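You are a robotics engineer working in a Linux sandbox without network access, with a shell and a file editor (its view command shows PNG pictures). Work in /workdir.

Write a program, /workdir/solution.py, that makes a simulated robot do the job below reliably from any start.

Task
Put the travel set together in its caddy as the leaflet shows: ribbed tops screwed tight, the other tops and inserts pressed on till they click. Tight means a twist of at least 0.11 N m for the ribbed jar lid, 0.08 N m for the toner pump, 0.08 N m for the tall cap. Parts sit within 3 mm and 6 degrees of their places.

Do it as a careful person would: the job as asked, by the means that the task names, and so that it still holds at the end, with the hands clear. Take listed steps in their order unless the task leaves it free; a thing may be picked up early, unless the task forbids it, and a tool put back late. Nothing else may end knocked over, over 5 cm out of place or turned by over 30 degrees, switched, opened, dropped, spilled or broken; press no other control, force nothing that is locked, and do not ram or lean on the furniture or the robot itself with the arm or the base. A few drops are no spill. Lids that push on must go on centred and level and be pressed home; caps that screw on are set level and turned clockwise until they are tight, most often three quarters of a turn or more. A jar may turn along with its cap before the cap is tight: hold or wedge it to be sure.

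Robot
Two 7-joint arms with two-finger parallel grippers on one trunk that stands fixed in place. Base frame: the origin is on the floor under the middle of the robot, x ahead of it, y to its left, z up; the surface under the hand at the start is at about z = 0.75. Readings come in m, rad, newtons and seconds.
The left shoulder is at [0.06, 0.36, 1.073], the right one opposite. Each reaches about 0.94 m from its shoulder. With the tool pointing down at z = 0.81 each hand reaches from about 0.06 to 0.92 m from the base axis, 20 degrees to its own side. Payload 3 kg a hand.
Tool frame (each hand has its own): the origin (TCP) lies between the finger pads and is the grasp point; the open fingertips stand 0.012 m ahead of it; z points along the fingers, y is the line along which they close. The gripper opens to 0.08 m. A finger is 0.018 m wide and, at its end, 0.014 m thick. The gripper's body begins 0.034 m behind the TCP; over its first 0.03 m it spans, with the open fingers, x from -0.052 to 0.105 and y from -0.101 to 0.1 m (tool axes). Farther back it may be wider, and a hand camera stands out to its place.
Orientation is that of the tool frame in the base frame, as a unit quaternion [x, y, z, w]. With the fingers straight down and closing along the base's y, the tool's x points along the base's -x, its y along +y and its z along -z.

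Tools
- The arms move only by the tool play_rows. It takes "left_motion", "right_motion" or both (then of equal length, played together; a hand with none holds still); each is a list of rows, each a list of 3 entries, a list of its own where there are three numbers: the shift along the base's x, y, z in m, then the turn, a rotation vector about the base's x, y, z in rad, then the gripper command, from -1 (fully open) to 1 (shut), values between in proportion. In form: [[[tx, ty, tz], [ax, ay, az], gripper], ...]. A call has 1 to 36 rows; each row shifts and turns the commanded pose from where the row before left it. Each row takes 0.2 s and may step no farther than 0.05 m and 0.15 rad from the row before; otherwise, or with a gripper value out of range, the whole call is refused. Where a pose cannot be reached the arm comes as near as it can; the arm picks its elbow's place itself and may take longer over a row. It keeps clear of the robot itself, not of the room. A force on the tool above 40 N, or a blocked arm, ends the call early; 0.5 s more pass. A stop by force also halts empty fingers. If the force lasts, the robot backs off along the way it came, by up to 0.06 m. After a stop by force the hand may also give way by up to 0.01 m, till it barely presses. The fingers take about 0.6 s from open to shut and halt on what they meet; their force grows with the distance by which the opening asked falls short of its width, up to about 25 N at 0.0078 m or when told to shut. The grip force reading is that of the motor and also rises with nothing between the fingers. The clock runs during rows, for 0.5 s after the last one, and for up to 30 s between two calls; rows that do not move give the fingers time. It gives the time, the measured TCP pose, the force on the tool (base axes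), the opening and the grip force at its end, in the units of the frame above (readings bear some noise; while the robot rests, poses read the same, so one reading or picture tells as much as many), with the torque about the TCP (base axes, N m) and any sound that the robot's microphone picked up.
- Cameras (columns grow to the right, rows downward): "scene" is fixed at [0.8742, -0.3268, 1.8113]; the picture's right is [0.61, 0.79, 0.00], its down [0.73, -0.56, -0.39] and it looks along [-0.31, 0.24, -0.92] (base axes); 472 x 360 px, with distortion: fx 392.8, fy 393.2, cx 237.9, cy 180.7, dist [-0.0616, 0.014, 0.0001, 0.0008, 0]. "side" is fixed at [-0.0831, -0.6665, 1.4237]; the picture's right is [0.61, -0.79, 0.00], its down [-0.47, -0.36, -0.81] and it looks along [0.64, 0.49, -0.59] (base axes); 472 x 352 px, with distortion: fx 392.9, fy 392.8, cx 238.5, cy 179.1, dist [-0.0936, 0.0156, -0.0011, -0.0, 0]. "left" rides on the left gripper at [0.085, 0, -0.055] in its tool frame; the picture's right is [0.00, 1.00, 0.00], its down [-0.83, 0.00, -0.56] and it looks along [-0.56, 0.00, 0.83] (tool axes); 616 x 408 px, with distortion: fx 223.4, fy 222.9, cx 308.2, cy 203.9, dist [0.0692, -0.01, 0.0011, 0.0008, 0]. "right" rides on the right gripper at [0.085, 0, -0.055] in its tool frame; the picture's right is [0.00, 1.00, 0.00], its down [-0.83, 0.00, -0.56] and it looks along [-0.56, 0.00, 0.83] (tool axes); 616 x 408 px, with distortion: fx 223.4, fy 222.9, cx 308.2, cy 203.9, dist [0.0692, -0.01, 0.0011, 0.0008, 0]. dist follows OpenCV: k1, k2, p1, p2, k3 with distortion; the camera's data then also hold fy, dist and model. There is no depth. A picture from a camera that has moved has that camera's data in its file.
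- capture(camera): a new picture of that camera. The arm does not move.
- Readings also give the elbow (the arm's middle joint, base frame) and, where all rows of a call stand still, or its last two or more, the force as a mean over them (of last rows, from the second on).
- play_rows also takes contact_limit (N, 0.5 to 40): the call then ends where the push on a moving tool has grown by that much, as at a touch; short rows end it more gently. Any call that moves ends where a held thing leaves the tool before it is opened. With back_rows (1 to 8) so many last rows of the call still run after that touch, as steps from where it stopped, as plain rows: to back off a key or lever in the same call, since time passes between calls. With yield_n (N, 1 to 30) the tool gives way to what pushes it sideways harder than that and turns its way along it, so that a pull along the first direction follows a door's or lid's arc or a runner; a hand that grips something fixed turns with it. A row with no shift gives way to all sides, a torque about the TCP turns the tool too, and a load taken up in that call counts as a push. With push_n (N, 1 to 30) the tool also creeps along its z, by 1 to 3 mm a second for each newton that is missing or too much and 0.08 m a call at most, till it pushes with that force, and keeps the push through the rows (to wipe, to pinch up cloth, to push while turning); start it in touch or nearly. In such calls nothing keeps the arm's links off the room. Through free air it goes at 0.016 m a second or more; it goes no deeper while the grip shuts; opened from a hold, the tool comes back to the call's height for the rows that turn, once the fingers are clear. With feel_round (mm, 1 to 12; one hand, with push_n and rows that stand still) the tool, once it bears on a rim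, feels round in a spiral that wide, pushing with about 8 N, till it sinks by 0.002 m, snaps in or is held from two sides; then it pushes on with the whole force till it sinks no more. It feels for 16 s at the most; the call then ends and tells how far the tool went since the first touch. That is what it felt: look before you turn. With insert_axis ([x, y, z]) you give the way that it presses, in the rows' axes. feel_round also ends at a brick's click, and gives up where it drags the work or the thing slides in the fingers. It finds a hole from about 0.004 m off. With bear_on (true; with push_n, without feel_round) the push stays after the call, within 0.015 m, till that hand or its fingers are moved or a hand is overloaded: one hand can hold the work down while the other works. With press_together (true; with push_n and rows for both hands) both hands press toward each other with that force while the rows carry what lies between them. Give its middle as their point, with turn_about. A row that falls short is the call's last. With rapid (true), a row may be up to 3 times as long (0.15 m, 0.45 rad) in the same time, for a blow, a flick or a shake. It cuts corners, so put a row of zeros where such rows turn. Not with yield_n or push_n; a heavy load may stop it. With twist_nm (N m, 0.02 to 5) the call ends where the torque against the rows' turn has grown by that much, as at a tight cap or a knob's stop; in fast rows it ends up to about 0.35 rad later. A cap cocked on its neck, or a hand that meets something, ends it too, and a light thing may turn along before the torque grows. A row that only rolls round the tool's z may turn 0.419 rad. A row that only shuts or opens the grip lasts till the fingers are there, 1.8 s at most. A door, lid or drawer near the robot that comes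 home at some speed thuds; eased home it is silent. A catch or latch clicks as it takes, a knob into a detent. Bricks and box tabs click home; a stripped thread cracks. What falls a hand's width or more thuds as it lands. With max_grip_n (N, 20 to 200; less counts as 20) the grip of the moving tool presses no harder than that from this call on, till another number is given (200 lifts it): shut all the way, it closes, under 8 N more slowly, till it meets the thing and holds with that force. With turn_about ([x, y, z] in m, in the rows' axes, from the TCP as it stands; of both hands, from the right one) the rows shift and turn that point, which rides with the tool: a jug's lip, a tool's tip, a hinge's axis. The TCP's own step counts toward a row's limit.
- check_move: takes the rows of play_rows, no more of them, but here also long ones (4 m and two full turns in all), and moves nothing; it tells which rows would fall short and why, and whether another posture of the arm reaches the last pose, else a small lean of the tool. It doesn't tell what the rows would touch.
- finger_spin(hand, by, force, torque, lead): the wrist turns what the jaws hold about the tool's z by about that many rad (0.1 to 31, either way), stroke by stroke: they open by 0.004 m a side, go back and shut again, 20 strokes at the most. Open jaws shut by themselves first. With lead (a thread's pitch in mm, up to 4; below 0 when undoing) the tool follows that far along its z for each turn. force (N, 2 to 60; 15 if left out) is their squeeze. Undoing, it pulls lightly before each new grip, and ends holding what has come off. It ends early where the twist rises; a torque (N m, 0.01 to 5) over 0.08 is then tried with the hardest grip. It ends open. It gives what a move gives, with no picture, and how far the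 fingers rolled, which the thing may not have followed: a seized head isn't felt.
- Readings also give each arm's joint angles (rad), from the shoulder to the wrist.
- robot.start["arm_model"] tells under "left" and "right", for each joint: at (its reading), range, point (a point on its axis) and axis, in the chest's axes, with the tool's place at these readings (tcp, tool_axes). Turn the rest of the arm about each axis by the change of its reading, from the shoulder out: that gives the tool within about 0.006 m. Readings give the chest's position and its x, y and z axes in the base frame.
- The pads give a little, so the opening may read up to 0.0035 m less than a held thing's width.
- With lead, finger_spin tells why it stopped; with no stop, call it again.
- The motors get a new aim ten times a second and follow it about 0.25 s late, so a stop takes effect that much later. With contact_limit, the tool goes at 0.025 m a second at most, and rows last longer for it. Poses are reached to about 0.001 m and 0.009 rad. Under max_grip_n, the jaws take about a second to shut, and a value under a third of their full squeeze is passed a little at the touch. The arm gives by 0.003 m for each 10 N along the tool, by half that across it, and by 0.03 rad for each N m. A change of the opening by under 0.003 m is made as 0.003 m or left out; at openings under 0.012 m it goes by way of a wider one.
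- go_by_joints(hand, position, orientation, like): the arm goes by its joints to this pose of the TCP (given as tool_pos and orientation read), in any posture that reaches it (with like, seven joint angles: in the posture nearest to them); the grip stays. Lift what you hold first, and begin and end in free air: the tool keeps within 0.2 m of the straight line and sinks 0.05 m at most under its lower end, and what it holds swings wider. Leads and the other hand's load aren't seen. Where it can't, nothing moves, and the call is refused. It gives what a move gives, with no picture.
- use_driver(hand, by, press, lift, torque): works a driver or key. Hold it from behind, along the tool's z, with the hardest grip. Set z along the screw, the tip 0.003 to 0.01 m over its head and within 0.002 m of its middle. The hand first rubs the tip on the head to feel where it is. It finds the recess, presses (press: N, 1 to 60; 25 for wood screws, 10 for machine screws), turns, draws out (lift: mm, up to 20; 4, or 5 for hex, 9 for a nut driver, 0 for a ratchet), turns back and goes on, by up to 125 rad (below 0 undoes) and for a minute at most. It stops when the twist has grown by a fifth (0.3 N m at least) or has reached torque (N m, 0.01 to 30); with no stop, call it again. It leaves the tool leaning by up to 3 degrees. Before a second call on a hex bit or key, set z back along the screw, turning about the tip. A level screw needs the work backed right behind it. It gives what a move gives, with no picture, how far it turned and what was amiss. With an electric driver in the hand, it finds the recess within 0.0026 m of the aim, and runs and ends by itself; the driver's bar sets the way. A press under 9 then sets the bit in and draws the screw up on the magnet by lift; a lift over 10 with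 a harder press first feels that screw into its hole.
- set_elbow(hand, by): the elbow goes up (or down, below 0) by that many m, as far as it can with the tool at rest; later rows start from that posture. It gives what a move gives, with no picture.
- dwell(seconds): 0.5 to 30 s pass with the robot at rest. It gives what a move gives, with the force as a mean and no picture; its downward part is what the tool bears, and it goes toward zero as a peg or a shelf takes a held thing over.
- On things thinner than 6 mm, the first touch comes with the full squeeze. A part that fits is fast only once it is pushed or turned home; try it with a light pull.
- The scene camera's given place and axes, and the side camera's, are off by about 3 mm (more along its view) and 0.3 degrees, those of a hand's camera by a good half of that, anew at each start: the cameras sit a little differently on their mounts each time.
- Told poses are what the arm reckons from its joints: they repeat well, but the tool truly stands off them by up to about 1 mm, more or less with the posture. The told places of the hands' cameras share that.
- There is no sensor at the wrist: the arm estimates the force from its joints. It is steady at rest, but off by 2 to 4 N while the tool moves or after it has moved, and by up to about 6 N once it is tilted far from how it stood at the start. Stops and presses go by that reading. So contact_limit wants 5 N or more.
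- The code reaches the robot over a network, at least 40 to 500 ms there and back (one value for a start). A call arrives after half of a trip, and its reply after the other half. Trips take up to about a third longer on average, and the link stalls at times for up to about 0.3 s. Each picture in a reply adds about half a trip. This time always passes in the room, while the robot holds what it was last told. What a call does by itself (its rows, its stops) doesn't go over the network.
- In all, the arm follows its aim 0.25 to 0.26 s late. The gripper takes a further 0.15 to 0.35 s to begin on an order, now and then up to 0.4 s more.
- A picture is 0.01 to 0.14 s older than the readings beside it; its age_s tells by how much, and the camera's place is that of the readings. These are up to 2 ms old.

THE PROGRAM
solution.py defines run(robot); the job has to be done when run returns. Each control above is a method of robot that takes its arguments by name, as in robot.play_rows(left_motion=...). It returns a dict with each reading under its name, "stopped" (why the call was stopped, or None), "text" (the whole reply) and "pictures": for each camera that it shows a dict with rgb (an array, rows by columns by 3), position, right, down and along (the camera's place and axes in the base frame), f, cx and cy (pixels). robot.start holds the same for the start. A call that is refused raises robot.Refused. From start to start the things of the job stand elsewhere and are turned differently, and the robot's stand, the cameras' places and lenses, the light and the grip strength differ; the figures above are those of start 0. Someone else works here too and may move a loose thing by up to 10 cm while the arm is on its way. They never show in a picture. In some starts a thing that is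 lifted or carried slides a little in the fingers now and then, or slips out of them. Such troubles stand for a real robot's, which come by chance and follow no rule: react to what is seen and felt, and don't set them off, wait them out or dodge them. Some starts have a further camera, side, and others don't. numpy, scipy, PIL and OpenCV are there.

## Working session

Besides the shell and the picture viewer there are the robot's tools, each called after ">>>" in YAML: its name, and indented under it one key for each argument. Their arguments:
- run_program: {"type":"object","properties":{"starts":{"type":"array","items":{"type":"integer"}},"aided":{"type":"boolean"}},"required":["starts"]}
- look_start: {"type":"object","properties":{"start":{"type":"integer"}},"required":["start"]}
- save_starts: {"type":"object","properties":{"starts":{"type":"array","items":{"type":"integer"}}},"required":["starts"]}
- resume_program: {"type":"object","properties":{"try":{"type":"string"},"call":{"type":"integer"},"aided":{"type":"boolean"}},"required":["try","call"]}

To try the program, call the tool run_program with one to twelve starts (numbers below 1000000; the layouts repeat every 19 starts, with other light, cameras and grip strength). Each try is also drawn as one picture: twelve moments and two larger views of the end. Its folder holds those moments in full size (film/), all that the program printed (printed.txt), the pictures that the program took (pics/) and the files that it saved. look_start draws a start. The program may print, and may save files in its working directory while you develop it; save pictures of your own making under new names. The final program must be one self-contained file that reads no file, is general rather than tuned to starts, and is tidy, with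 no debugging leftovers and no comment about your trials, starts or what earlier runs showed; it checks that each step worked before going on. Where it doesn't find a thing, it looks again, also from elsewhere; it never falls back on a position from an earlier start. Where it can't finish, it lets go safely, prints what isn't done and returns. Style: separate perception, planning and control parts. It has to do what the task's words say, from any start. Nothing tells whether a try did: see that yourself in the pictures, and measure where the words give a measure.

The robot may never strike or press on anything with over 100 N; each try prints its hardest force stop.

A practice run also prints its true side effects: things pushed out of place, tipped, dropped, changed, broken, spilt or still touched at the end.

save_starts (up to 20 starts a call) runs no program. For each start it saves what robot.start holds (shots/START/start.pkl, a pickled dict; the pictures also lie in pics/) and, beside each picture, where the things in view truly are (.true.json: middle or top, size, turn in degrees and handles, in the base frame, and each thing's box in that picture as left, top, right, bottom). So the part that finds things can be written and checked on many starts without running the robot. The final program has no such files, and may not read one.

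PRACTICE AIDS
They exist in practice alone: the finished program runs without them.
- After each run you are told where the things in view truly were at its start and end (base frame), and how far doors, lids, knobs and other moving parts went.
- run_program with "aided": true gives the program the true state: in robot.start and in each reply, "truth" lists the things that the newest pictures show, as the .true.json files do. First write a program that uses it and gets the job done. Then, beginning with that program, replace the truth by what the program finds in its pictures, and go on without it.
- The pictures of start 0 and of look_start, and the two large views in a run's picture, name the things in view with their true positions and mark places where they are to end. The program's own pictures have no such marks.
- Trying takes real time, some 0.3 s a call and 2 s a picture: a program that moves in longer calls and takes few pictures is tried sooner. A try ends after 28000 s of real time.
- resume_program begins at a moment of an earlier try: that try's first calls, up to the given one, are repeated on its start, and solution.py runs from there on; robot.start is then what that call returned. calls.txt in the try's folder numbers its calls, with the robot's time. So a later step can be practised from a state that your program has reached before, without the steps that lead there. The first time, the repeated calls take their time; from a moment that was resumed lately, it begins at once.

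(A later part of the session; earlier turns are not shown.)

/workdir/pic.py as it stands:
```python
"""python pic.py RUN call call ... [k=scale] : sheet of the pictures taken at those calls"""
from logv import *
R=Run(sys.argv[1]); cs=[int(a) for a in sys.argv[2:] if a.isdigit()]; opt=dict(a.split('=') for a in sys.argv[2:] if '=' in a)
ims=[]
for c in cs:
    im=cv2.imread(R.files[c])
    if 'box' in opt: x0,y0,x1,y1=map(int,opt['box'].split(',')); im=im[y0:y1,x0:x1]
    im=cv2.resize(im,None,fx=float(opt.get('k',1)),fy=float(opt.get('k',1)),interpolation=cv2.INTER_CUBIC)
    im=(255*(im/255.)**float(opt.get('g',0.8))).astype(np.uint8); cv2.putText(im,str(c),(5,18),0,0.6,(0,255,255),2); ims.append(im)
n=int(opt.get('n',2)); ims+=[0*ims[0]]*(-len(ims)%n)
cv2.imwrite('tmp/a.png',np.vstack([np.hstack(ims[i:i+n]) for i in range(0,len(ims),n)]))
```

```bash
cd /workdir && python pic.py 38_73 160 170 172 174 k=1 n=2; cat src/e2_assembler.py | head -330
```

```text
OVERVIEWS = {"right": [(0.34, -0.32), (0.5, -0.25)], "left": [(0.34, 0.24), (0.5, 0.15)]}
ROUND_A_MAT = [(-0.1, 0.13), (0.07, 0.1), (0.07, -0.1), (-0.1, -0.1), (-0.06, -0.26)]
ROUND_A_SPOT = [(-0.09, 0.08), (0.05, 0.0), (-0.09, -0.08)]
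RIGHT_MAT_PARTS = {"roller ball", "talc shaker", "brush handle", "tall cap", "sifter", "brush head", "talc cap", "wide cover"}
MOVES, SETBACKS = 14, 5  # in one go at a part
PATIENCE = 2700  # s
STROKES = 140


class Assembler:
    """Does the job part by part, with one arm at work and the other parked."""

    def __init__(self, robot):
        chest = pose(np.array(robot.start["chest axes"]).T, robot.start["chest position"])
        self.arms = {hand: Arm(robot, hand) for hand in HANDS}
        self.scene, self.start_time = Scene(), robot.start["time_s"]
        self.observer = Observer(self.scene)
        self.planner = Planner(self.scene, {hand: Kinematics(robot.start["arm_model"][hand], chest) for hand in HANDS})

    # Getting about

    def go(self, arm, goal, bound_for=None):
        """Takes a hand to a pose, over the things on the table, in a posture that suits the pose it is bound for."""
        route = self.planner.route(arm.hand, arm.posture, arm.aim, goal, arm.boxes, bound_for)
        if route is None:
            raise Setback(f"there is no way for the {arm.hand} hand")
        arm.parked = False
        if arm.move(*route.first) and route.posture is not None:
            self.swing(arm, route.posture, route.then[0])
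            arm.move(*route.then)
        if arm.stopped or np.linalg.norm(arm.tool[:3, 3] - goal[:3, 3]) > 10 * MM:
            arm.back_out()
            raise Setback(f"the {arm.hand} hand did not get through")

    def swing(self, arm, posture, goal, splits=2):
        """Goes by the joints, in several parts if the robot finds no way for the whole."""
        if arm.swing(goal, posture):
            return
        if not splits:
            raise Setback(f"the {arm.hand} arm cannot change its posture")
        halfway = (arm.posture + posture) / 2
        self.swing(arm, halfway, self.planner.kinematics[arm.hand].tools(halfway)[0], splits - 1)
        self.swing(arm, posture, goal, splits - 1)

    def park(self, arm):
        if not arm.parked:
            self.go(arm, PARKED[arm.hand])
            arm.parked = True

    def use(self, hand):
        """The arm of that hand, once the other one is out of its way."""
        self.park(self.arms[HANDS[hand == "left"]])
        return self.arms[hand]

    def nearest_first(self, place):
        return sorted(HANDS, key=lambda hand: np.linalg.norm(self.planner.kinematics[hand].points[0] - place))

    # Looking

    def look_from(self, arm, goal, bound_for=None):
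        self.go(arm, goal, bound_for)
        return arm.look()

    def look_around(self, arm, centre, places):
        """Pictures from above the places, which are given from a centre, outward being the hand's own side."""
        views, centre = [], np.array([*centre[:2], TABLE])
        for ahead, outward in places:
            offset = np.array([ahead, outward if arm.hand == "left" else -outward, 0])
            goal = self.planner.viewpoint(arm.hand, arm.posture, centre + offset + 0.24 * UP, centre + offset * [0, 0.7, 0])
            if goal is not None:
                views.append(self.look_from(arm, goal))
        return views

    def look_from_aside(self, arm, hover, target, boxes, bound_for=None):
        """A picture of a target from beside a hover pose, in a list that is empty if there is no room for that."""
        aside = self.planner.second_view(arm.hand, hover, target, boxes, bound_for)
        return [] if aside is None else [self.look_from(arm, aside, bound_for)]

    def inspect(self, arm, name, tool, hover, target, opening):
        """On the way to a tool pose, pictures of a target: from aside, and from the hover pose with that opening."""
        views = self.look_from_aside(arm, hover, target, np.vstack([arm.boxes, hull(opening)]), tool)
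        arm.opening = opening
        views.append(self.look_from(arm, hover, tool))
        self.observer.check_neighbours(views, name)
        return views

    def overview(self):
        """Finds the fixtures roughly, from high above, and returns each hand's pictures."""
        views = {hand: [] for hand in HANDS}
        for attempt in range(2):
            for hand, places in OVERVIEWS.items():
                arm, axes = self.use(hand), pointing_down(0, 10 * DEG)
                arm.opening = 0.08
                views[hand].append(self.look_from(arm, pose(axes, np.array([*places[attempt], 1.17]) - axes @ CAMERA_MOUNT[:3, 3])))
                arm.calibrate(views[hand])
            if self.observer.find_fixtures(views["left"] + views["right"]):
                return views
        raise Setback("the caddy, the mats or the leaflet are not to be seen")

    def survey(self):
        """Finds everything on the table. Each part is looked for round its usual mat first."""
        views = self.overview()
        for hand in HANDS:
            views[hand] += self.look_around(self.use(hand), self.scene.poses[f"{hand} mat"][:3, 3], ROUND_A_MAT)
            self.arms[hand].calibrate(views[hand])
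        self.observer.find_fixtures(views["left"] + views["right"])
        for hand, (_, mat) in zip(HANDS, self.scene.mats):
            names = [name for name in self.scene.agenda if (name in RIGHT_MAT_PARTS) == (hand == "right") and name not in UNITS]
            self.observer.find_parts(names, views[hand], mat[:3, 3], 0.25)
        return True

    def search(self, name):
        """Looks for a missing part: first where it was last seen, then over both mats, at last on its own seat."""
        place = self.scene.missing[name]
        near, far = self.nearest_first(place)
        rounds = [(near, place, ROUND_A_SPOT, 0.2), *((hand, self.scene.poses[f"{hand} mat"][:3, 3], ROUND_A_MAT, 0.35) for hand in (near, far))]
        for hand, centre, places, reach in rounds:
            views = self.look_around(self.use(hand), centre, places)
            if views:
                self.observer.check_neighbours(views)
                self.observer.find_parts(list(self.scene.missing), views, centre, reach)
            if name in self.scene.poses:
                return
        if STEPS[name].onto in ("caddy", *self.scene.placed):
            views = self.look_closely(apply(self.scene.seat(name), SHAPES[name].heart), 0.06 * level(np.pi / 2))
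            if views:
                self.observer.measure_seated(name, views)
        self.scene.missing.pop(name, None)

    def look_closely(self, target, offset):
        """Pictures of a target from two places, which lie by that offset to either side of it."""
        arm, views = self.use(self.nearest_first(target)[0]), []
        for way in (-1, 1):
            goal = self.planner.viewpoint(arm.hand, arm.posture, target + way * offset + 0.14 * UP, target)
            if goal is not None:
                views.append(self.look_from(arm, goal))
        return views

    def look_into(self, name):
        """Looks at a lying cap from both ends to see which of them is open."""
        T = self.scene.poses[name]
        views = self.look_closely(apply(T, SHAPES[name].heart), 0.11 * level(heading(T[:3, 2])))
        if views and self.observer.confirm(name, views):
            self.observer.orient(name, views)

    def check_well(self, name):
        """Looks whether the parts in a well still stand in it. If they don't, they are to be looked for."""
        scene, stack = self.scene, self.scene.stack(name)
        for way in (90, 0):
            target = scene.poses[stack[0]][:3, 3] + stacked(stack).heart
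            views = self.look_closely(target, 0.07 * level(way * DEG))
            if not views or self.observer.follow_socket(name, "seat", views):
                return True
            self.observer.find_caddy(views + self.look_around(self.use(self.nearest_first(target)[0]), target, ROUND_A_SPOT))
        scene.lose_stack(stack)
        return False

    def check_set(self):
        """Looks the caddy over, and tells whether all that was put in it still stands there."""
        centre = self.scene.poses["caddy"][:3, 3]
        views = self.look_around(self.use(self.nearest_first(centre)[0]), centre, ROUND_A_SPOT)
        bases = [name for name in self.scene.placed if name in WELLS]
        return all([views and self.observer.follow_socket(name, "seat", views) or self.check_well(name) for name in bases])

    # Picking and placing

    def approach(self, plan, opening):
        """Brings a hand to a part as planned, if a close look shows the part where it was thought to be.

        Returns the arm and the tool pose, adjusted to what was seen."""
        arm, name, shape = self.use(plan.hand), plan.name, SHAPES[plan.name]
        expected = self.scene.poses[name]
        views = self.inspect(arm, name, plan.tool, backed_off(plan.tool, standoff(name)), apply(expected, shape.heart), opening)
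        if not self.observer.confirm(name, views) or self.scene.missing:
            raise Surprise(f"the {', '.join(self.scene.missing)} has been moved")
        tool = self.scene.poses[name] @ inverse(expected) @ plan.tool
        if apart(shape, self.scene.poses[name], expected) > 12 * MM or not self.planner.still_fits(name, tool, opening):
            raise Surprise(f"the {name} is not quite where it seemed to be")
        arm.move(backed_off(tool, standoff(name)), tool, contact_limit=TOUCH + 1)
        if np.linalg.norm(arm.tool[:3, 3] - tool[:3, 3]) > 3 * MM:
            arm.move(backed_off(tool, standoff(name)))
            raise Setback(f"the fingers met something on their way to the {name}")
        return arm, tool

    def pick(self, plan):
        """Takes a part up, and returns the arm that holds it."""
        name, opening = plan.name, self.planner.opening(plan.name, plan.tool, plan.grip.width)
        arm, tool = self.approach(plan, opening)
        if not arm.hold(name, plan.grip.displaced(inverse(arm.tool) @ tool)):
            arm.set_opening(opening)
            arm.move(backed_off(tool, standoff(name)))
            raise Setback(f"the fingers did not get hold of the {name}")
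        lift = self.planner.lift(name, self.scene.poses[name])
        del self.scene.poses[name]
        arm.move(raised(arm.aim, lift), step=0.015)
        return arm

    def shove(self, plan):
        """Pushes a part along. It then has to be found anew."""
        arm, tool = self.approach(plan, 0.0)
        arm.move(shifted(tool, plan.shift), step=4 * MM, contact_limit=TOUCH + 3)
        clear = shifted(arm.aim, -4 * MM * unit(plan.shift))
        self.scene.lose(plan.name, apply(self.scene.poses[plan.name], SHAPES[plan.name].heart) + clear[:3, 3] - tool[:3, 3])
        arm.move(clear, backed_off(clear, standoff(plan.name)), step=0.025)

    def release_pose(self, arm, goals):
        tool = self.planner.release(arm.hand, arm.posture, arm.load, arm.grip, goals)
        if tool is None:
            raise Setback(f"the {arm.load} cannot be brought to its place as it is held")
        return tool

    def check_grip(self, arm, view):
        arm.grip = Grip(self.observer.grip_seen(arm.load, arm.grip.pose, view), arm.grip.width)

    def leave(self, arm, name, T):
        """Lets go of a part, which then has that pose, draws the hand back and feels whether it has clung to a pad."""
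        width = arm.grip.width
        self.scene.put(name, T)
        for tries_left in (2, 1, 0):
            arm.let_go(self.planner.opening(name, arm.tool, width, WIDE_PLAY))
            start = arm.aim
            arm.move(backed_off(start, standoff(name)), step=0.025)
            if not (tries_left and arm.meets(width)):
                break
            arm.move(start, contact_limit=TOUCH)

    def set_down(self, arm, goals):
        """Stands or lays the held part on the table."""
        name = arm.load
        for _ in range(2):
            grip, tool = arm.grip.pose, self.release_pose(arm, goals)
            self.check_grip(arm, self.look_from(arm, raised(tool, 0.03), tool))
            if turn_between(arm.grip.pose, grip) < 4 * DEG:
                break
        T = tool @ grip
        tool = shifted(tool, T[:3, 3] - (tool @ arm.grip.pose)[:3, 3])
        arm.move(raised(tool, 8 * MM), contact_limit=TOUCH)
        if not arm.stopped:
            arm.move(raised(tool, -MM), step=1.5 * MM, contact_limit=TOUCH)
        self.leave(arm, name, settled(SHAPES[name], T, self.scene.mats, np.inf))

    def find_socket(self, arm, kind):
        """Hovers over the socket of the held part, measures both, and returns the tool pose that seats the part."""
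        name, shape = arm.load, SHAPES[arm.load]
        for _ in range(4):
            grip, depth = arm.grip.pose, self.scene.depth(name, kind)
            tool = self.release_pose(arm, self.planner.socket(name, kind))
            expected = tool @ grip
            views = self.inspect(arm, name, tool, raised(tool, depth + HOVER), expected[:3, 3] + depth * UP, 0.0)
            self.check_grip(arm, views[-1])
            if self.observer.follow_socket(name, kind, views):
                if turn_between(arm.grip.pose, grip) < 6 * DEG:
                    return aligned(shape, self.scene.socket(name, kind), expected) @ inverse(arm.grip.pose)
            elif kind != "stand":
                self.observer.find_caddy(self.look_around(arm, expected[:3, 3], ROUND_A_SPOT) or views)
        if kind != "stand" and self.scene.stack(name):
            self.scene.lose_stack(self.scene.stack(name))
        raise Setback(f"the place for the {name} is not to be seen")

    def feel_in(self, arm, rest, overrun, tolerance):
        """Lowers the held part to its rest, and tells how far short of that it stopped.

        While it stops on a rim, it is set down again a little to each side in turn, and at last in the middle."""
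        asides = [shifted(rest, spread * MM * level(heading(rest[:3, 0]) + way * DEG))
                  for spread in (0.9, 1.7) for way in (0, 180, 60, 240, 120, 300)]
        for count, goal in enumerate([rest, *asides, rest]):
            if count:
                above = raised(arm.aim, 1.5 * MM + max(GIVE * arm.force[2], 0))
                arm.move(above, raised(goal, above[2, 3] - goal[2, 3]))
            arm.move(raised(goal, -overrun), step=(2.5 if arm.aim[2, 3] > rest[2, 3] + 0.03 else 1.5) * MM, contact_limit=TOUCH)
            short = arm.tool[2, 3] - rest[2, 3]
            if arm.clicked or short < tolerance:
                break
        return short

    def insert(self, arm, kind):
        """Brings the held part into its socket until it rests there, on its catch or on its thread.

        Returns the height of the TCP at which the part is right home. A screw top that seems to stand high on its
        neck is let go and looked at, since lifting it would take the bottle along if it has caught after all."""
        name, step = arm.load, STEPS[arm.load]
        travel, fit = (step.travel, step.fit) if kind == "seat" else (8 * MM, "loose")
        for _ in range(2):
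            tool, depth = self.find_socket(arm, kind), self.scene.depth(name, kind)
            arm.move(raised(tool, depth + 0.02), raised(tool, depth + 5 * MM), step=0.015)
            arm.clicked = False
            overrun, tolerance = (MM, 0.35 * (depth - travel)) if fit == "loose" else (3 * MM, min(2 * MM, (depth - travel) / 2))
            short = self.feel_in(arm, raised(tool, travel), overrun, tolerance)
            upside_down = SHAPES[name].clear and short > depth - travel - 4 * MM
            if fit == "click" and short >= tolerance and not upside_down:
                arm.press((12, 18), max(tool[2, 3], arm.tool[2, 3] - travel) - MM)
            if arm.clicked or short < tolerance:
                return tool[2, 3]
            if fit == "screw" and short < depth - travel - 4 * MM:
                self.leave(arm, name, self.scene.seat(name))
                self.look_at_seat(arm, name)
                raise Surprise(f"the {name} stands high on its neck")
            arm.move(raised(arm.aim, arm.tool[2, 3] + depth + 0.01 - arm.aim[2, 3]), step=0.015)
            if upside_down:
                arm.grip = Grip(flipped(SHAPES[name], arm.grip.pose), arm.grip.width)
                raise Surprise(f"the {name} is upside down")
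        raise Setback(f"the {name} does not go in")

    # Making fast

    def click_on(self, arm, name, home):
        """Presses a part home, first in the grip and then with the shut fingertips, and tells whether it clicked."""
        seat = self.scene.seat(name)
        arm.press((12, 19, 25), home - MM)
        self.leave(arm, name, seat)
        if not arm.clicked:
            tips = apply(seat, [0, 0, SHAPES[name].height]) + 12 * MM * UP
            arm.set_opening(0.0)
            arm.move(pose(pointing_down(heading(-arm.tool[:3, 0])), tips + (STEPS[name].travel + 6 * MM) * UP), step=0.02)
            arm.press((25, 34), tips[2] - MM)
            arm.move(raised(arm.aim, 0.035))
        return arm.clicked

    def grip_seated(self, arm, name, foot):
        """Grips a cap in the caddy whose foot is at that place."""
        tool, width = pose(pointing_down(heading(-arm.aim[:3, 0])), foot + STEPS[name].hold * UP), STEPS[name].width
        if arm.width < width:
            arm.set_opening(self.planner.opening(name, tool, width))
        arm.move(raised(tool, max(arm.aim[2, 3] - tool[2, 3], 0)), tool, contact_limit=TOUCH + 1)
        if not arm.hold(name, standing_grips(name, True)[0]):
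            arm.set_opening(width + FINGER_PLAY)
            arm.move(raised(arm.aim, standoff(name)), step=0.025)
            self.scene.lose(name, foot)
```

View /workdir/tmp/a.png

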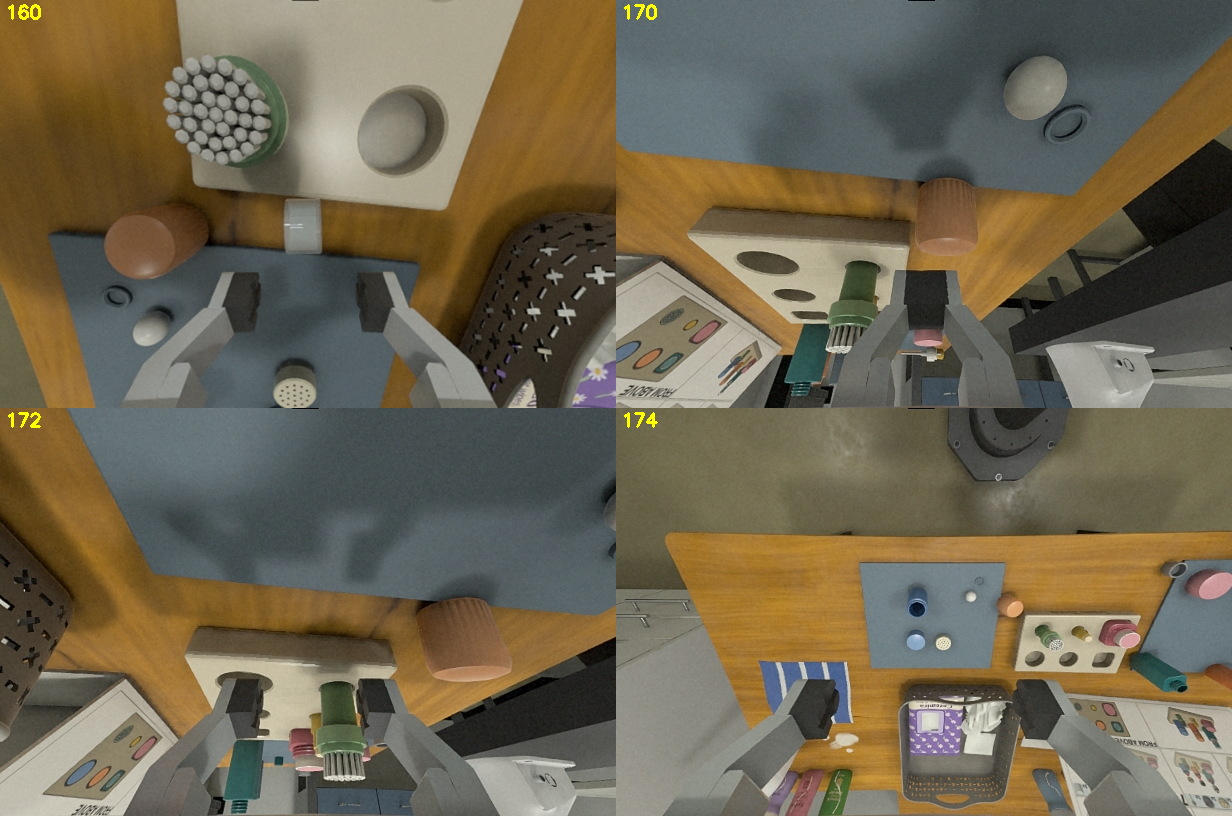

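```bash
cd /workdir && python logv.py 38_73 175 190 c | cut -c1-150 | head -30; sed -n 330,560p src/e2_assembler.py
```

```text
0 t0 survey [] True (51s)
      175 t353 play r n10 d=[   6.  -299.9   -1. ] -> [ 419.8 -619.6 1100.3] yaw -40 lean 0.4 F=[1 1 0] Mz 0.20 w79.9 g0  
      176 t356 play l n12 d=[  -5.9 -379.9    1.1] -> [ 413.7  240.  1101. ] yaw 0 lean 10.2 F=[0 2 0] Mz -0.03 w80.0 g0  
      177 capture
177 t356 find_fixtures [] True (0s)
      178 t360 play l n11 d=[ 105.5  155.1 -180. ] -> [520.1 395.3 921. ] yaw 0 lean 10.3 F=[-1  0  0] Mz 0.01 w80.0 g0  
      179 capture
      180 t363 play l n11 d=[110.5  -4.3 -27.8] -> [630.5 389.9 894. ] yaw 60 lean 39.9 F=[-1  1  1] Mz 0.10 w80.0 g0  
      181 capture
      182 t366 play l n8 d=[   7.8 -206.3   -0.2] -> [638.3 184.1 893.7] yaw 40 lean 39.8 F=[-2  0 -1] Mz 0.05 w80.0 g0  
      183 capture
      184 t370 play l n11 d=[-123.2  -44.4   27.7] -> [514.7 139.6 921.1] yaw -20 lean 9.9 F=[2 1 0] Mz -0.02 w80.0 g0  
      185 capture
      186 t372 play l n4 d=[  44.6 -134.6    0. ] -> [560.1   6.8 920.6] yaw -0 lean 10.2 F=[-1  1 -2] Mz -0.15 w80.0 g0  
      187 capture
      188 t379 play l n22 d=[-139.7  614.4  179.1] -> [ 420.3  619.2 1100.4] yaw 40 lean 0.1 F=[-1  1  0] Mz -0.09 w80.0 g0  
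      189 t382 play r n12 d=[ 100.2  184.2 -179. ] -> [ 519.6 -434.9  921.5] yaw 0 lean 10.1 F=[ 0  0 -1] Mz 0.13 w79.9 g0  
      190 capture
            self.scene.lose(name, foot)
            raise Setback(f"the fingers lost the {name}")

    def regrip(self, arm, name, foot, back):
        """Opens the fingers round a cap, turns them back by an angle and grips it again. Returns the angle reached."""
        arm.let_go(self.planner.opening(name, arm.tool, arm.grip.width, WIDE_PLAY))
        arm.set_opening(arm.grip.width + FINGER_PLAY)
        back = arm.twist(back, foot, 0.14)
        self.grip_seated(arm, name, foot)
        return back

    def screw_on(self, arm, name, run):
        """Turns a cap clockwise, briskly for the run and then in short steps, and tells whether it came tight.

        A push keeps the caddy from turning along, and a round bottle until its thread is at its end. Such a bottle is
        then turned on until the fingers have room to open wide."""
        step, seat = STEPS[name], self.scene.seat(name)
        thread, axis, square = 2 * np.pi * step.turns, seat[:3, 3], SHAPES[step.onto].square
        stride, options = (10 * DEG, dict(push_n=12, max_grip_n=24)) if square else (30 * DEG, dict(push_n=16))
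        ahead, behind = self.planner.turning_range(arm.hand, arm.posture, arm.tool, name)
        turned, feel = 0.0, ThreadFeel()
        for _ in range(STROKES):
            roomy = square or self.planner.opening(name, arm.tool, step.width, WIDE_PLAY) > step.width + 0.8 * WIDE_PLAY
            if feel.tight and roomy or turned > 2 * thread + np.pi:
                break
            if ahead < stride * (1 if feel.height else 2):
                foot = axis + step.travel * max(1 - turned / thread, 0) * UP
                back = self.regrip(arm, name, foot, min(behind, max(run - turned, 0) + 20 * stride))
                ahead, behind, feel.height = ahead + back, behind - back, None
            if turned < run - stride:
                done = -arm.twist(-min(ahead, run - turned), axis, 0.14, push_n=7, twist_nm=0.3)
                run = run * (not arm.stopped)
            else:
                done = -arm.twist(-min(ahead, stride), axis, 0.09, **options)
                feel.note(done, arm.tool[2, 3], arm.torque[2], square)
            turned, ahead, behind = turned + done, ahead - done, behind + done
        self.leave(arm, name, seat)
        return feel.tight

    def square_up(self, arm, name):
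        """Turns a square bottle by its cap from the stop at which screwing has left it to the middle of its well's play."""
        scene, bottle, askew = self.scene, STEPS[name].onto, -WELL_PLAY
        for _ in range(2):
            seat = scene.seat(name)
            self.grip_seated(arm, name, seat[:3, 3])
            arm.twist(-askew, seat[:3, 3], 0.03)
            self.leave(arm, name, seat)
            scene.carry(scene.stack(name), scene.seat(bottle))
            self.observer.follow_socket(name, "seat", [arm.look()])
            askew = wrapped(heading(scene.poses[bottle][:3, 0]) - heading(scene.poses["caddy"][:3, 0]), np.pi / 2)
            if abs(askew) < 3.5 * DEG:
                break

    def look_at_seat(self, arm, name):
        """Looks at a part that has been put on its seat, if need be from a second side. Notes where it is."""
        hover, views = arm.aim, [arm.look()]
        self.observer.measure_seated(name, views)
        if not self.scene.on_seat(name):
            self.observer.measure_seated(name, views + self.look_from_aside(arm, hover, self.scene.seat(name)[:3, 3], arm.boxes))
            self.go(arm, hover)

    def screw_home(self, arm, name):
        """Screws a cap on, and once more if it is then seen to stand too high. Tells whether it came tight."""
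        tight = self.screw_on(arm, name, 2 * np.pi * STEPS[name].turns - 35 * DEG)
        self.look_at_seat(arm, name)
        if self.scene.on_socket(name) and not self.scene.on_seat(name):
            self.grip_seated(arm, name, self.scene.poses[name][:3, 3])
            tight = self.screw_on(arm, name, 0)
        return tight and (name in self.scene.missing or self.scene.on_socket(name))

    def fasten(self, arm, name, home):
        """Lets the inserted part go or makes it fast. It counts as placed if it is heard, felt or seen to be so."""
        scene, step = self.scene, STEPS[name]
        if step.fit == "screw":
            sure = self.screw_home(arm, name)
        elif step.fit == "click":
            sure = self.click_on(arm, name, home)
            if not sure:
                self.look_at_seat(arm, name)
        else:
            self.leave(arm, name, scene.seat(name))
            self.look_at_seat(arm, name)
            sure = scene.on_seat(name)
        if not sure:
            if step.fit == "loose" or not scene.on_socket(name):
                raise Setback(f"the {name} is not in its place")
            scene.doubtful.append(name)
        unseen = name in scene.missing
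        scene.settle(name)
        if unseen:
            self.check_well(name)
        elif step.fit == "screw" and SHAPES[step.onto].square:
            self.square_up(arm, name)

    def fasten_where_it_is(self, plan):
        """Makes a part fast that already rests on its catch or its thread; lifting it might take its carrier along."""
        name, seat = plan.name, self.scene.seat(plan.name)
        arm, _ = self.approach(plan, self.planner.opening(name, plan.tool, plan.grip.width))
        self.grip_seated(arm, name, np.r_[seat[:2, 3], self.scene.poses[name][2, 3]])
        self.fasten(arm, name, seat[2, 3] + STEPS[name].hold)

    # The job

    def deliver(self, arm, goals):
        """Takes the held part to one of the goals."""
        name, kind = arm.load, goals.kind
        if kind == "floor":
            self.set_down(arm, goals)
        elif kind == "seat":
            self.fasten(arm, name, self.insert(arm, kind))
        else:
            self.insert(arm, kind)
            self.leave(arm, name, self.scene.socket(name, kind))

    def put_aside(self, arm):
        """Puts the held part where it can well be taken anew; failing that, on any free spot."""
        name = arm.load
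        for goals in itertools.chain(self.planner.rests(name), [None]):
            goals = goals or self.planner.rests_as_held(name, (arm.aim @ arm.grip.pose)[:3, :3])
            if self.planner.release(arm.hand, arm.posture, name, arm.grip, goals) is not None:
                self.attempt(self.deliver, arm, goals)
            if not arm.load:
                break

    def lower(self, arm):
        """The last resort for freeing a hand: the part is let go on whatever is under it."""
        start = arm.aim
        arm.move(raised(start, TABLE - start[2, 3]), step=5 * MM, contact_limit=TOUCH)
        self.scene.lose(arm.load, arm.tool[:3, 3])
        arm.let_go(min(arm.grip.width + FINGER_PLAY, 0.08))
        arm.move(start)

    def free_hands(self):
        for arm, means in itertools.product(self.arms.values(), (self.put_aside, self.put_aside, self.lower)):
            if arm.load:
                self.attempt(means, arm)

    def attempt(self, action, *arguments):
        """Does something that may go wrong in any way, and returns its result, or None if it did go wrong."""
        try:
            return action(*arguments)
        except Exception as setback:
            print(f"Setback: {setback}.")
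            if isinstance(setback, Slip):
                self.scene.lose(setback.name, setback.place)

    def carry_out(self, plan):
        scene, name, shape = self.scene, plan.name, SHAPES[plan.name]
        if shape.bore and not shape.clear and lies(scene.poses[name]) and name not in scene.oriented:
            self.look_into(name)
        elif isinstance(plan, Shove):
            self.shove(plan)
        elif plan.goals.kind == "seat" and STEPS[name].fit != "loose" and scene.on_socket(name):
            self.fasten_where_it_is(plan)
        else:
            self.deliver(self.pick(plan), plan.goals)

    def advance(self, name):
        """Does the next thing on the way to placing a part, and tells whether there was one. Failed plans are noted."""
        scene = self.scene
        if name not in scene.poses and name not in scene.missing:
            scene.lose(name, scene.poses["right mat" if name in RIGHT_MAT_PARTS else "left mat"][:3, 3])
        while scene.missing:
            self.search(next(iter(scene.missing)))
        plan = name in scene.poses and self.planner.next_move(name)
        try:
            if plan:
                self.carry_out(plan)
        except Setback as setback:
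            self.planner.failures += [plan] * (not isinstance(setback, Surprise))
            raise
        return bool(plan)

    def due(self, name):
        """Whether a part is the next one that its well needs, and there is time left."""
        waiting = [other for other in self.scene.agenda if well_of(other) == well_of(name)]
        return [name] == waiting[:1] and max(arm.time for arm in self.arms.values()) - self.start_time < PATIENCE

    def pursue(self, name):
        """Works on a part until it is in place, there is nothing left to try or the setbacks pile up."""
        outcomes = []
        while self.due(name) and False not in outcomes and outcomes.count(None) < SETBACKS and len(outcomes) < MOVES:
            outcomes.append(self.attempt(self.advance, name))
            self.free_hands()

    def place(self, name):
        """Places a part; if that does not succeed, the whole table is looked over anew for a second go."""
        self.pursue(name)
        if self.due(name):
            self.attempt(self.survey)
            self.pursue(name)

    def place_all(self):
        """Places the parts in the leaflet's order, and then comes back to those that gave trouble."""
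        failures = dict.fromkeys(STEPS, 0)
        while names := [name for name in self.scene.agenda if self.due(name) and failures[name] < 3]:
            name = min(names, key=failures.get)
            self.place(name)
            failures[name] += self.due(name)

    def work(self):
        """Surveys the table, puts the set together and looks it over; what has come out again is put back."""
        if any(self.attempt(self.survey) for _ in range(2)):
            for _ in range(3):
                self.place_all()
                if self.attempt(self.check_set) is not False:
                    break

    def finish(self):
        """Lets go of what is still held, takes the hands away and reports."""
        self.free_hands()
        for arm in self.arms.values():
            self.attempt(self.park, arm)
        left_over = self.scene.agenda
        if left_over:
            print(f"Not done: {', '.join(left_over)}.")
        if self.scene.doubtful:
            print(f"In place, but not sure to be fast: {', '.join(self.scene.doubtful)}.")
        if not left_over and not self.scene.doubtful:
            print("The travel set is complete.")


def run(robot):
    assembler = Assembler(robot)
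    try:
        assembler.work()
    finally:
        assembler.finish()
```

```bash
cd /workdir && cat src/e1_arm.py src/b5_job.py src/b2_parts.py src/b3_gripper.py
```

```text
# ======================================================================================================================
# Control
# ======================================================================================================================

ROWS_PER_CALL = 36
GIVE = 0.4 * MM  # how far the arm gives for each newton along the tool
TOUCH = 7


class Setback(Exception):
    """A step did not go as planned, so the next one has to be planned anew."""


class Surprise(Setback):
    """A thing is not where it was thought to be, which is no fault of the plan."""


class Slip(Setback):
    """A held part has left the fingers."""

    def __init__(self, name, place):
        super().__init__(f"the {name} slipped out of the fingers")
        self.name, self.place = name, place


class ThreadFeel:
    """Tells from short turning steps under a push when a cap is tight.

    The cap then stops sinking along its thread. If its bottle is wedged, the twist rises until the fingers slip round
    the cap, and slipping fingers sink much faster than the thread would take them."""

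    PITCH = 3 * MM

    def __init__(self):
        self.height, self.steps, self.tight = None, [], False

    def note(self, angle, height, torque, wedged):
        if self.height:
            self.steps.append((angle, self.height - height, torque))
        self.height = height
        if len(self.steps) > 1:
            angles, sinks, torques = np.transpose(self.steps[::-1])
            recent = np.searchsorted(np.cumsum(angles), 110 * DEG) + 1
            stalled = recent <= len(angles) and sinks[:recent].sum() < 0.45 * self.PITCH * angles[:recent].sum() / (2 * np.pi)
            self.tight = stalled or wedged and (sinks[:2].sum() > 1.2 * MM or torques[:2].min() > 0.4)


class Arm:
    """One arm with its gripper and its camera. Moves are reckoned from its aim, the pose that it was last told."""

    def __init__(self, robot, hand):
        self.robot, self.hand = robot, hand
        self.mount, self.gain, self.samples, self.offsets = CAMERA_MOUNT, np.ones(3, np.float32), 0, []
        self.load = self.grip = None
        self.opening, self.clicked, self.parked, self.trail = 0.08, False, False, []
        self.read(robot.start)
        self.aim = self.tool

    @property
    def boxes(self):
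        return hull(self.width, 0, self.load, self.grip)

    def read(self, reply):
        self.tool = pose(Rotation.from_quat(reply[f"{self.hand}_orientation"]).as_matrix(), reply[f"{self.hand}_tool_pos"])
        self.posture = np.array(reply[f"{self.hand}_joint angles"])
        self.force, self.torque = np.array(reply[f"{self.hand}_wrist_force"]), np.array(reply[f"{self.hand}_torque"])
        self.width, self.squeeze = reply[f"{self.hand}_width"], reply[f"{self.hand}_grasp_force"]
        self.stopped, self.time = reply.get("stopped"), reply["time_s"]
        self.clicked |= "snap" in str(reply.get("heard"))

    def check_load(self):
        """Fingers that have closed further have lost their load, or hold it where it is narrower."""
        name = self.load
        if name and self.width < self.grip.width - 4 * MM:
            if self.width < 2 * MM or self.squeeze < 10:
                self.load = None
                raise Slip(name, self.tool[:3, 3])
            self.grip = self.grip.narrowed(SHAPES[name], unit(-self.tool[2, :3] * [1, 0, 1]), self.width)
            raise Surprise(f"the {name} has slid in the fingers")

    def look(self):
        """A picture from the hand's camera, whose told place is brought in line with the tool's readings."""
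        picture = self.robot.capture(camera=self.hand)["pictures"][self.hand]
        view = View(picture, self.hand, self.width, self.mount, self.load and (SHAPES[self.load], self.grip.pose))
        self.offsets.append(self.tool[:3, 3] - view.tool[:3, 3])
        view.tool, view.gain = shifted(view.tool, np.mean(self.offsets, 0)), self.gain
        return view

    def calibrate(self, views):
        """Learns the camera's place and colours from pictures of the mats taken with the fingers wide open,
        unless it has done so from more pictures before."""
        if len(views) > self.samples:
            mount, support = find_mount(views)
            self.mount, self.gain, self.samples = mount if support > 0.3 else self.mount, colour_gain(views), len(views)
        for view in views:
            view.recalibrate(self.mount, self.gain)

    def play(self, poses, **options):
        """Plays a row from each pose to the next, and tells whether the arm got through without a stop."""
        rows = [[(B[:3, 3] - A[:3, 3]).tolist(), rotvec_of(B[:3, :3] @ A[:3, :3].T).tolist(), 1 - self.opening / 0.04]
                for A, B in itertools.pairwise(poses)]
        self.stopped, self.trail = None, poses
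        try:
            while rows and not self.stopped:
                call, rows = rows[:ROWS_PER_CALL], rows[ROWS_PER_CALL:]
                self.read(self.robot.play_rows(**{f"{self.hand}_motion": call}, **options))
        finally:
            self.aim = self.aim_after(poses, options.get("push_n"))
        self.check_load()
        return not self.stopped

    def aim_after(self, poses, push):
        """A stop leaves the aim where the tool is, and a push below that. In free air it is drawn toward the readings,
        which scatter about it."""
        goal, gap = poses[-1], poses[-1][:3, 3] - self.tool[:3, 3]
        if self.stopped or np.linalg.norm(gap) > 12 * MM or turn_between(goal, self.tool) > 3 * DEG:
            return self.tool
        if push:
            return raised(goal, -gap[2] - GIVE * push)
        free = self.force[2] < 4 and differ(poses[0], goal)
        return blend(goal, self.tool, free * (0.3 if np.linalg.norm(gap) < 2 * MM else 0.7))

    def move(self, *corners, step=0.04, **options):
        """Moves straight from corner to corner, with a pause at each so as not to cut it."""
        legs = [waypoints(ends, step, 0.14) for ends in itertools.pairwise([self.aim, *corners]) if differ(*ends)]
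        return self.play([T for leg in legs for T in leg] or [self.aim], **options)

    def back_out(self):
        """Goes back a little along the rows that were last played."""
        reached = np.argmin([np.linalg.norm(T[:3, 3] - self.tool[:3, 3]) + 0.1 * turn_between(T, self.tool) for T in self.trail])
        self.move(*self.trail[max(reached - 3, 0):reached][::-1])

    def swing(self, goal, posture):
        """Goes to a pose by the joints, and tells whether the robot agreed to."""
        try:
            self.read(self.robot.go_by_joints(hand=self.hand, position=goal[:3, 3].tolist(), like=posture.tolist(),
                                              orientation=Rotation.from_matrix(goal[:3, :3]).as_quat().tolist()))
        except self.robot.Refused:
            return False
        self.aim, self.trail = self.tool, [self.tool]
        self.check_load()
        return True

    def set_opening(self, opening, **options):
        self.opening = opening
        self.play([self.aim] * 3, **options)

    def hold(self, name, grip):
        """Shuts the fingers on a part, and tells whether they met something of its width."""
        self.set_opening(0.0, max_grip_n=200)
        if abs(self.width - grip.width + 0.5 * MM) < 3 * MM:
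            self.load, self.grip = name, grip
        return self.load is not None

    def let_go(self, opening):
        self.ease()
        self.load = None
        self.set_opening(opening)

    def meets(self, width):
        """Narrows the opening, and tells whether there is a thing of that width between the fingers."""
        self.set_opening(max(width - 8 * MM, 0))
        return self.width > max(width - 4.5 * MM, 2 * MM)

    def ease(self):
        """Takes the push off that a contact has left."""
        rise = max(self.tool[2, 3] - self.aim[2, 3], GIVE * self.force[2] * (self.force[2] > 4))
        if rise > MM:
            self.move(raised(self.aim, rise))

    def press(self, forces, bottom):
        """Presses straight down, to that height at most, with one force after the other until there is a click."""
        for force in forces:
            if not self.clicked:
                self.move(raised(self.aim, bottom - self.aim[2, 3] - 1.3 * GIVE * force), step=MM, contact_limit=force)
                self.ease()

    def twist(self, angle, axis, step, **options):
        """Turns the tool about the vertical through a point, and tells by how much it did."""
        start = self.aim
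        angles = np.linspace(0, angle, int(np.ceil(abs(angle) / step)) + 1)
        self.play([turned_about(start, part * UP, axis) for part in angles], **options)
        return angle / 2 + wrapped(heading(self.aim[:3, 1]) - heading(start[:3, 1]) - angle / 2)


@dataclass
class Step:
    """Where a part goes and how it is handled. Lengths are given in mm and kept in m."""

    onto: str  # what it goes into or onto
    fit: str  # "loose", "click" or "screw"
    seat: float  # the height of its foot above the foot of that
    travel: float  # how far above its seat it is let go, or meets its catch or its thread
    width: float  # its width where it is held
    hold: float  # the height of the TCP above its foot when it is held from above
    turns: float = 0.0  # the length of its thread

    def __post_init__(self):
        self.seat, self.travel, self.width, self.hold = np.array([self.seat, self.travel, self.width, self.hold]) * MM


# In the order of the leaflet.
STEPS = {
    "brush handle": Step("caddy", "loose", 6, 0, 23.6, 38),
    "lip balm": Step("caddy", "loose", 6, 0, 19.4, 32),
    "square jar": Step("caddy", "loose", 6, 0, 47.2, 33),
    "brush head": Step("brush handle", "click", 45.5, 6.5, 31.2, 15),
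    "cream refill": Step("square jar", "loose", 3.5, 4, 32.8, 48),
    "wide cover": Step("brush head", "click", 3.5, 1.5, 31.6, 20),
    "balm cap": Step("lip balm", "click", 31.6, 1.5, 20.4, 19),
    "jar lid": Step("square jar", "screw", 32.3, 3.4, 47.6, 19, 1.25),
    "talc shaker": Step("caddy", "loose", 6, 0, 37.8, 45),
    "roller bottle": Step("caddy", "loose", 6, 0, 34.4, 45),
    "toner bottle": Step("caddy", "loose", 6, 0, 34.8, 60),
    "sifter": Step("talc shaker", "click", 59.8, 1, 31.8, 20),
    "ball holder": Step("roller bottle", "click", 56.7, 6.2, 25.8, 22),
    "toner pump": Step("toner bottle", "screw", 14, 4.5, 27.2, 75, 1.5),
    "talc cap": Step("talc shaker", "click", 59.8, 1.2, 37.4, 18),
    "roller ball": Step("ball holder", "loose", 10, 5, 20, 19),
    "pump button": Step("toner pump", "click", 79.2, 1.2, 17.6, 16),
    "tall cap": Step("roller bottle", "screw", 56, 3.5, 34.4, 29, 1.25),
    "narrow cover": Step("toner pump", "click", 73.8, 1.4, 26, 20),
}
ORDER = tuple(STEPS)


def carriers(name):
    """The part and those that carry it, down to the one that stands in the caddy."""
    onto = STEPS[name].onto
    return [name] + ([] if onto == "caddy" else carriers(onto))


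def lift_of(name):
    """How high the foot of a part belongs above that of the one that stands in the well."""
    return sum(STEPS[part].seat for part in carriers(name)[:-1])


@cache
def stacked(names):
    """One shape for parts that have been put together; the first of them stands in the caddy."""
    base = SHAPES[names[0]]
    if len(names) == 1:
        return base
    widest = max(names[1:], key=lambda name: SHAPES[name].radius)
    coats = [(material, top and top + lift_of(widest) / MM) for material, top in SHAPES[widest].paint]
    return Shape(*(lathe.lifted(lift_of(name)) for name in names for lathe in SHAPES[name].lathes),
                 paint=[(base.paint[0][0], base.solids[0].profile[:, 1].max() / MM), *coats])


def define_units():
    """Parts that are fast on each other can be handled as one. Enters these units in the tables, and returns their parts."""
    units = {}
    for top in (name for name in ORDER if STEPS[name].fit != "loose"):
        base, step = carriers(top)[-1], STEPS[top]
        name = f"{base} with the {top}"
        units[name] = tuple(part for part in ORDER[:ORDER.index(top) + 1] if carriers(part)[-1] == base)
        SHAPES[name], WELLS[name] = stacked(units[name]), WELLS[base]
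        STEPS[name] = Step("caddy", "loose", STEPS[base].seat / MM, 0, step.width / MM, (lift_of(top) + step.hold) / MM)
    return units


UNITS = define_units()


def well_of(name):
    return WELLS[carriers(name)[-1]]


FIXTURES = ("left mat", "right mat", "leaflet", "basket", "caddy", "pump stand")




def cap(radius, height, bore, depth, bevel, dome=0.0):
    """A cap that is open below, with a bevelled and perhaps domed top."""
    crown = [(0.5 * radius, height - 0.25 * dome)] if dome else []
    return Lathe([(0, depth), (bore, depth), (bore, 0), (radius, 0), (radius, height - dome - bevel),
                  (radius - bevel, height - dome), *crown, (0, height)])


def body(half, corner, height, foot, shoulder):
    """A square body with rounded corners and a bevelled foot and shoulder; without a corner, a round one."""
    corner = corner or half
    return Lathe([(0, 0), (corner - foot, 0), (corner, foot), (corner, height - shoulder), (corner - shoulder, height),
                  (0, height)], core=(half - corner, half - corner))


def tube(foot, top, radius, bore, floor):
    return Lathe([(0, foot), (radius, foot), (radius, top), (bore, top), (bore, floor), (0, floor)])


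def steps(*sections):
    """Cylinders on top of each other, each given by its radius and the height of its top."""
    feet = [0] + [top for _, top in sections]
    return Lathe([(0, 0), *((r, z) for (r, top), foot in zip(sections, feet) for z in (foot, top)), (0, feet[-1])])


def well(name, radius, flat=0):
    return Lathe([(radius + 3, 22.4), (radius, 22.4), (radius, 6)], (flat, flat), WELLS[name], hollow=True)


def painted(material, *lathes, **more):
    return Shape(*lathes, paint=[(material, None)], **more)


TABLE = 0.75
MAT = 0.756
WELL_FLOOR = 6 * MM
WELL_PLAY = 5.3 * DEG  # how far a square bottle can turn in its well, either way
WELLS = {"toner bottle": (-68, 34), "roller bottle": (0, 34), "talc shaker": (68, 34),
         "square jar": (-68, -34), "lip balm": (0, -34), "brush handle": (68, -34)}

SHAPES = {
    "caddy": painted("cream", Lathe([(0, 0), (3.5, 0), (3.6, 21.8), (0, 22.4)], core=(101, 64)),
                     well("toner bottle", 9.1, 9.5), well("roller bottle", 18.3), well("talc shaker", 19.7),
                     well("square jar", 11.8, 12.9), well("lip balm", 10.7), well("brush handle", 12.7), spacing=4 * MM),
    "leaflet": painted("paper", Lathe([(0, 0), (1, 0), (1, 298), (0, 298)], core=(0.01, 208)), spacing=10 * MM),
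    "basket": Shape(Lathe([(0, 0), (29, 0), (40, 62.2), (0, 64)], core=(125, 91.9)), paint=[("wicker", 60), ("wares", None)],
                    spacing=10 * MM),
    "mat": painted("mat", Lathe([(0, 0), (1, 0), (1, 6), (0, 6)], core=(118.2, 133.3)), spacing=8 * MM),
    "pump stand": painted("mat", tube(0, 61, 13.3, 5.8, 5)),
    "square jar": painted("maroon", body(23.6, 10.9, 31.9, 0.9, 0.5), tube(28, 40.7, 19.5, 16.9, 33)),
    "toner bottle": painted("teal", body(17.4, 7.1, 71.5, 0.8, 0.3), tube(70, 83.6, 9.1, 7.2, 75)),
    "jar lid": painted("pink", cap(23.8, 23, 21, 20, 0.3, 0.3)),
    "talc shaker": painted("navy", body(18.9, 0, 55.4, 0.6, 2.6), tube(54, 65.2, 15.3, 13.5, 59)),
    "roller bottle": painted("orange", body(17.2, 0, 55.4, 0.9, 0.3), tube(52, 64.6, 13.1, 11.1, 57)),
    "tall cap": painted("peach", cap(17.2, 37, 15, 33, 1.9, 1.1)),
    "talc cap": painted("sky", cap(18.7, 21.3, 16.3, 19, 0.8, 1)),
    "cream refill": Shape(body(16.4, 0, 46.8, 1.6, 0.3), paint=[("white", 46), ("pink", None)]),
    "brush handle": painted("green", body(11.8, 0, 45.5, 0.5, 0.8), tube(43, 53.8, 2.5, 0.1, 50)),
    "brush head": Shape(steps((15.9, 8.5), (13.6, 12.5), (12.1, 24.1)), paint=[("green", 14), ("bristle", None)]),
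    "lip balm": Shape(body(9.7, 0, 32.2, 0.9, 0.8), steps((8.1, 43.9), (6.7, 49)), paint=[("yellow", 46), ("wax", None)]),
    "toner pump": painted("white", steps((1.8, 44.7), (4.3, 57.9), (13.6, 74.1), (10.8, 79.6), (2.2, 89))),
    "sifter": painted("cream", steps((12.8, 5.3), (15.9, 14.7))),
    "balm cap": painted("yellow", cap(10.2, 23, 8.8, 20, 0.6), spacing=2 * MM),
    "pump button": painted("teal", cap(8.8, 14.5, 2.7, 9, 0.6, 0.6), spacing=2 * MM),
    "roller ball": painted("white", Lathe([(10 * np.sin(a).round(6), 10 - 10 * np.cos(a)) for a in np.linspace(0, np.pi, 15)]),
                           spacing=2 * MM),
    "ball holder": painted("grey", steps((10.3, 10)), tube(7.3, 19.7, 12.9, 10.5, 12), spacing=2 * MM),
    "wide cover": Shape(cap(15.8, 25.2, 14.6, 20, 0.4), paint=[("haze", 22), ("frost", None)]),
    "narrow cover": Shape(cap(13, 24.7, 12.1, 22, 0.4), paint=[("haze", 24), ("frost", None)]),
}
SHAPES["left mat"] = SHAPES["right mat"] = SHAPES["mat"]

PAD_MIDDLE = 3 * MM


def gripper_boxes(opening):
    """Lower and upper corners of boxes that make up a gripper, in its tool frame; the two fingertips come first."""
    half = opening / MM / 2
    finger = [(-9, half, -7, 9, half + 14, 12), (-10, half + 7, -20, 10, half + 22, -7), (-11, half + 3, -34, 11, half + 27, -20)]
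    boxes = [box for x0, y0, z0, x1, y1, z1 in finger for box in ((x0, y0, z0, x1, y1, z1), (x0, -y1, z0, x1, -y0, z1))]
    boxes += [(-21, -101, -105, 21, 101, -34), (-32, -32, -107, 32, 32, -60), (-52, -17, -80, -21, 17, -43),
              (75, -16, -82, 110, 16, -48), (30, -16, -100, 100, 16, -72), (-44, -44, -160, 44, 44, -107),
              (-28, -90, -150, 28, 0, -110)]
    return np.array(boxes, float).reshape(-1, 2, 3) * MM
```

```bash
cd /workdir && python pic.py 38_73 177 179 181 183 k=1 n=2
```

```text
(no output)
```

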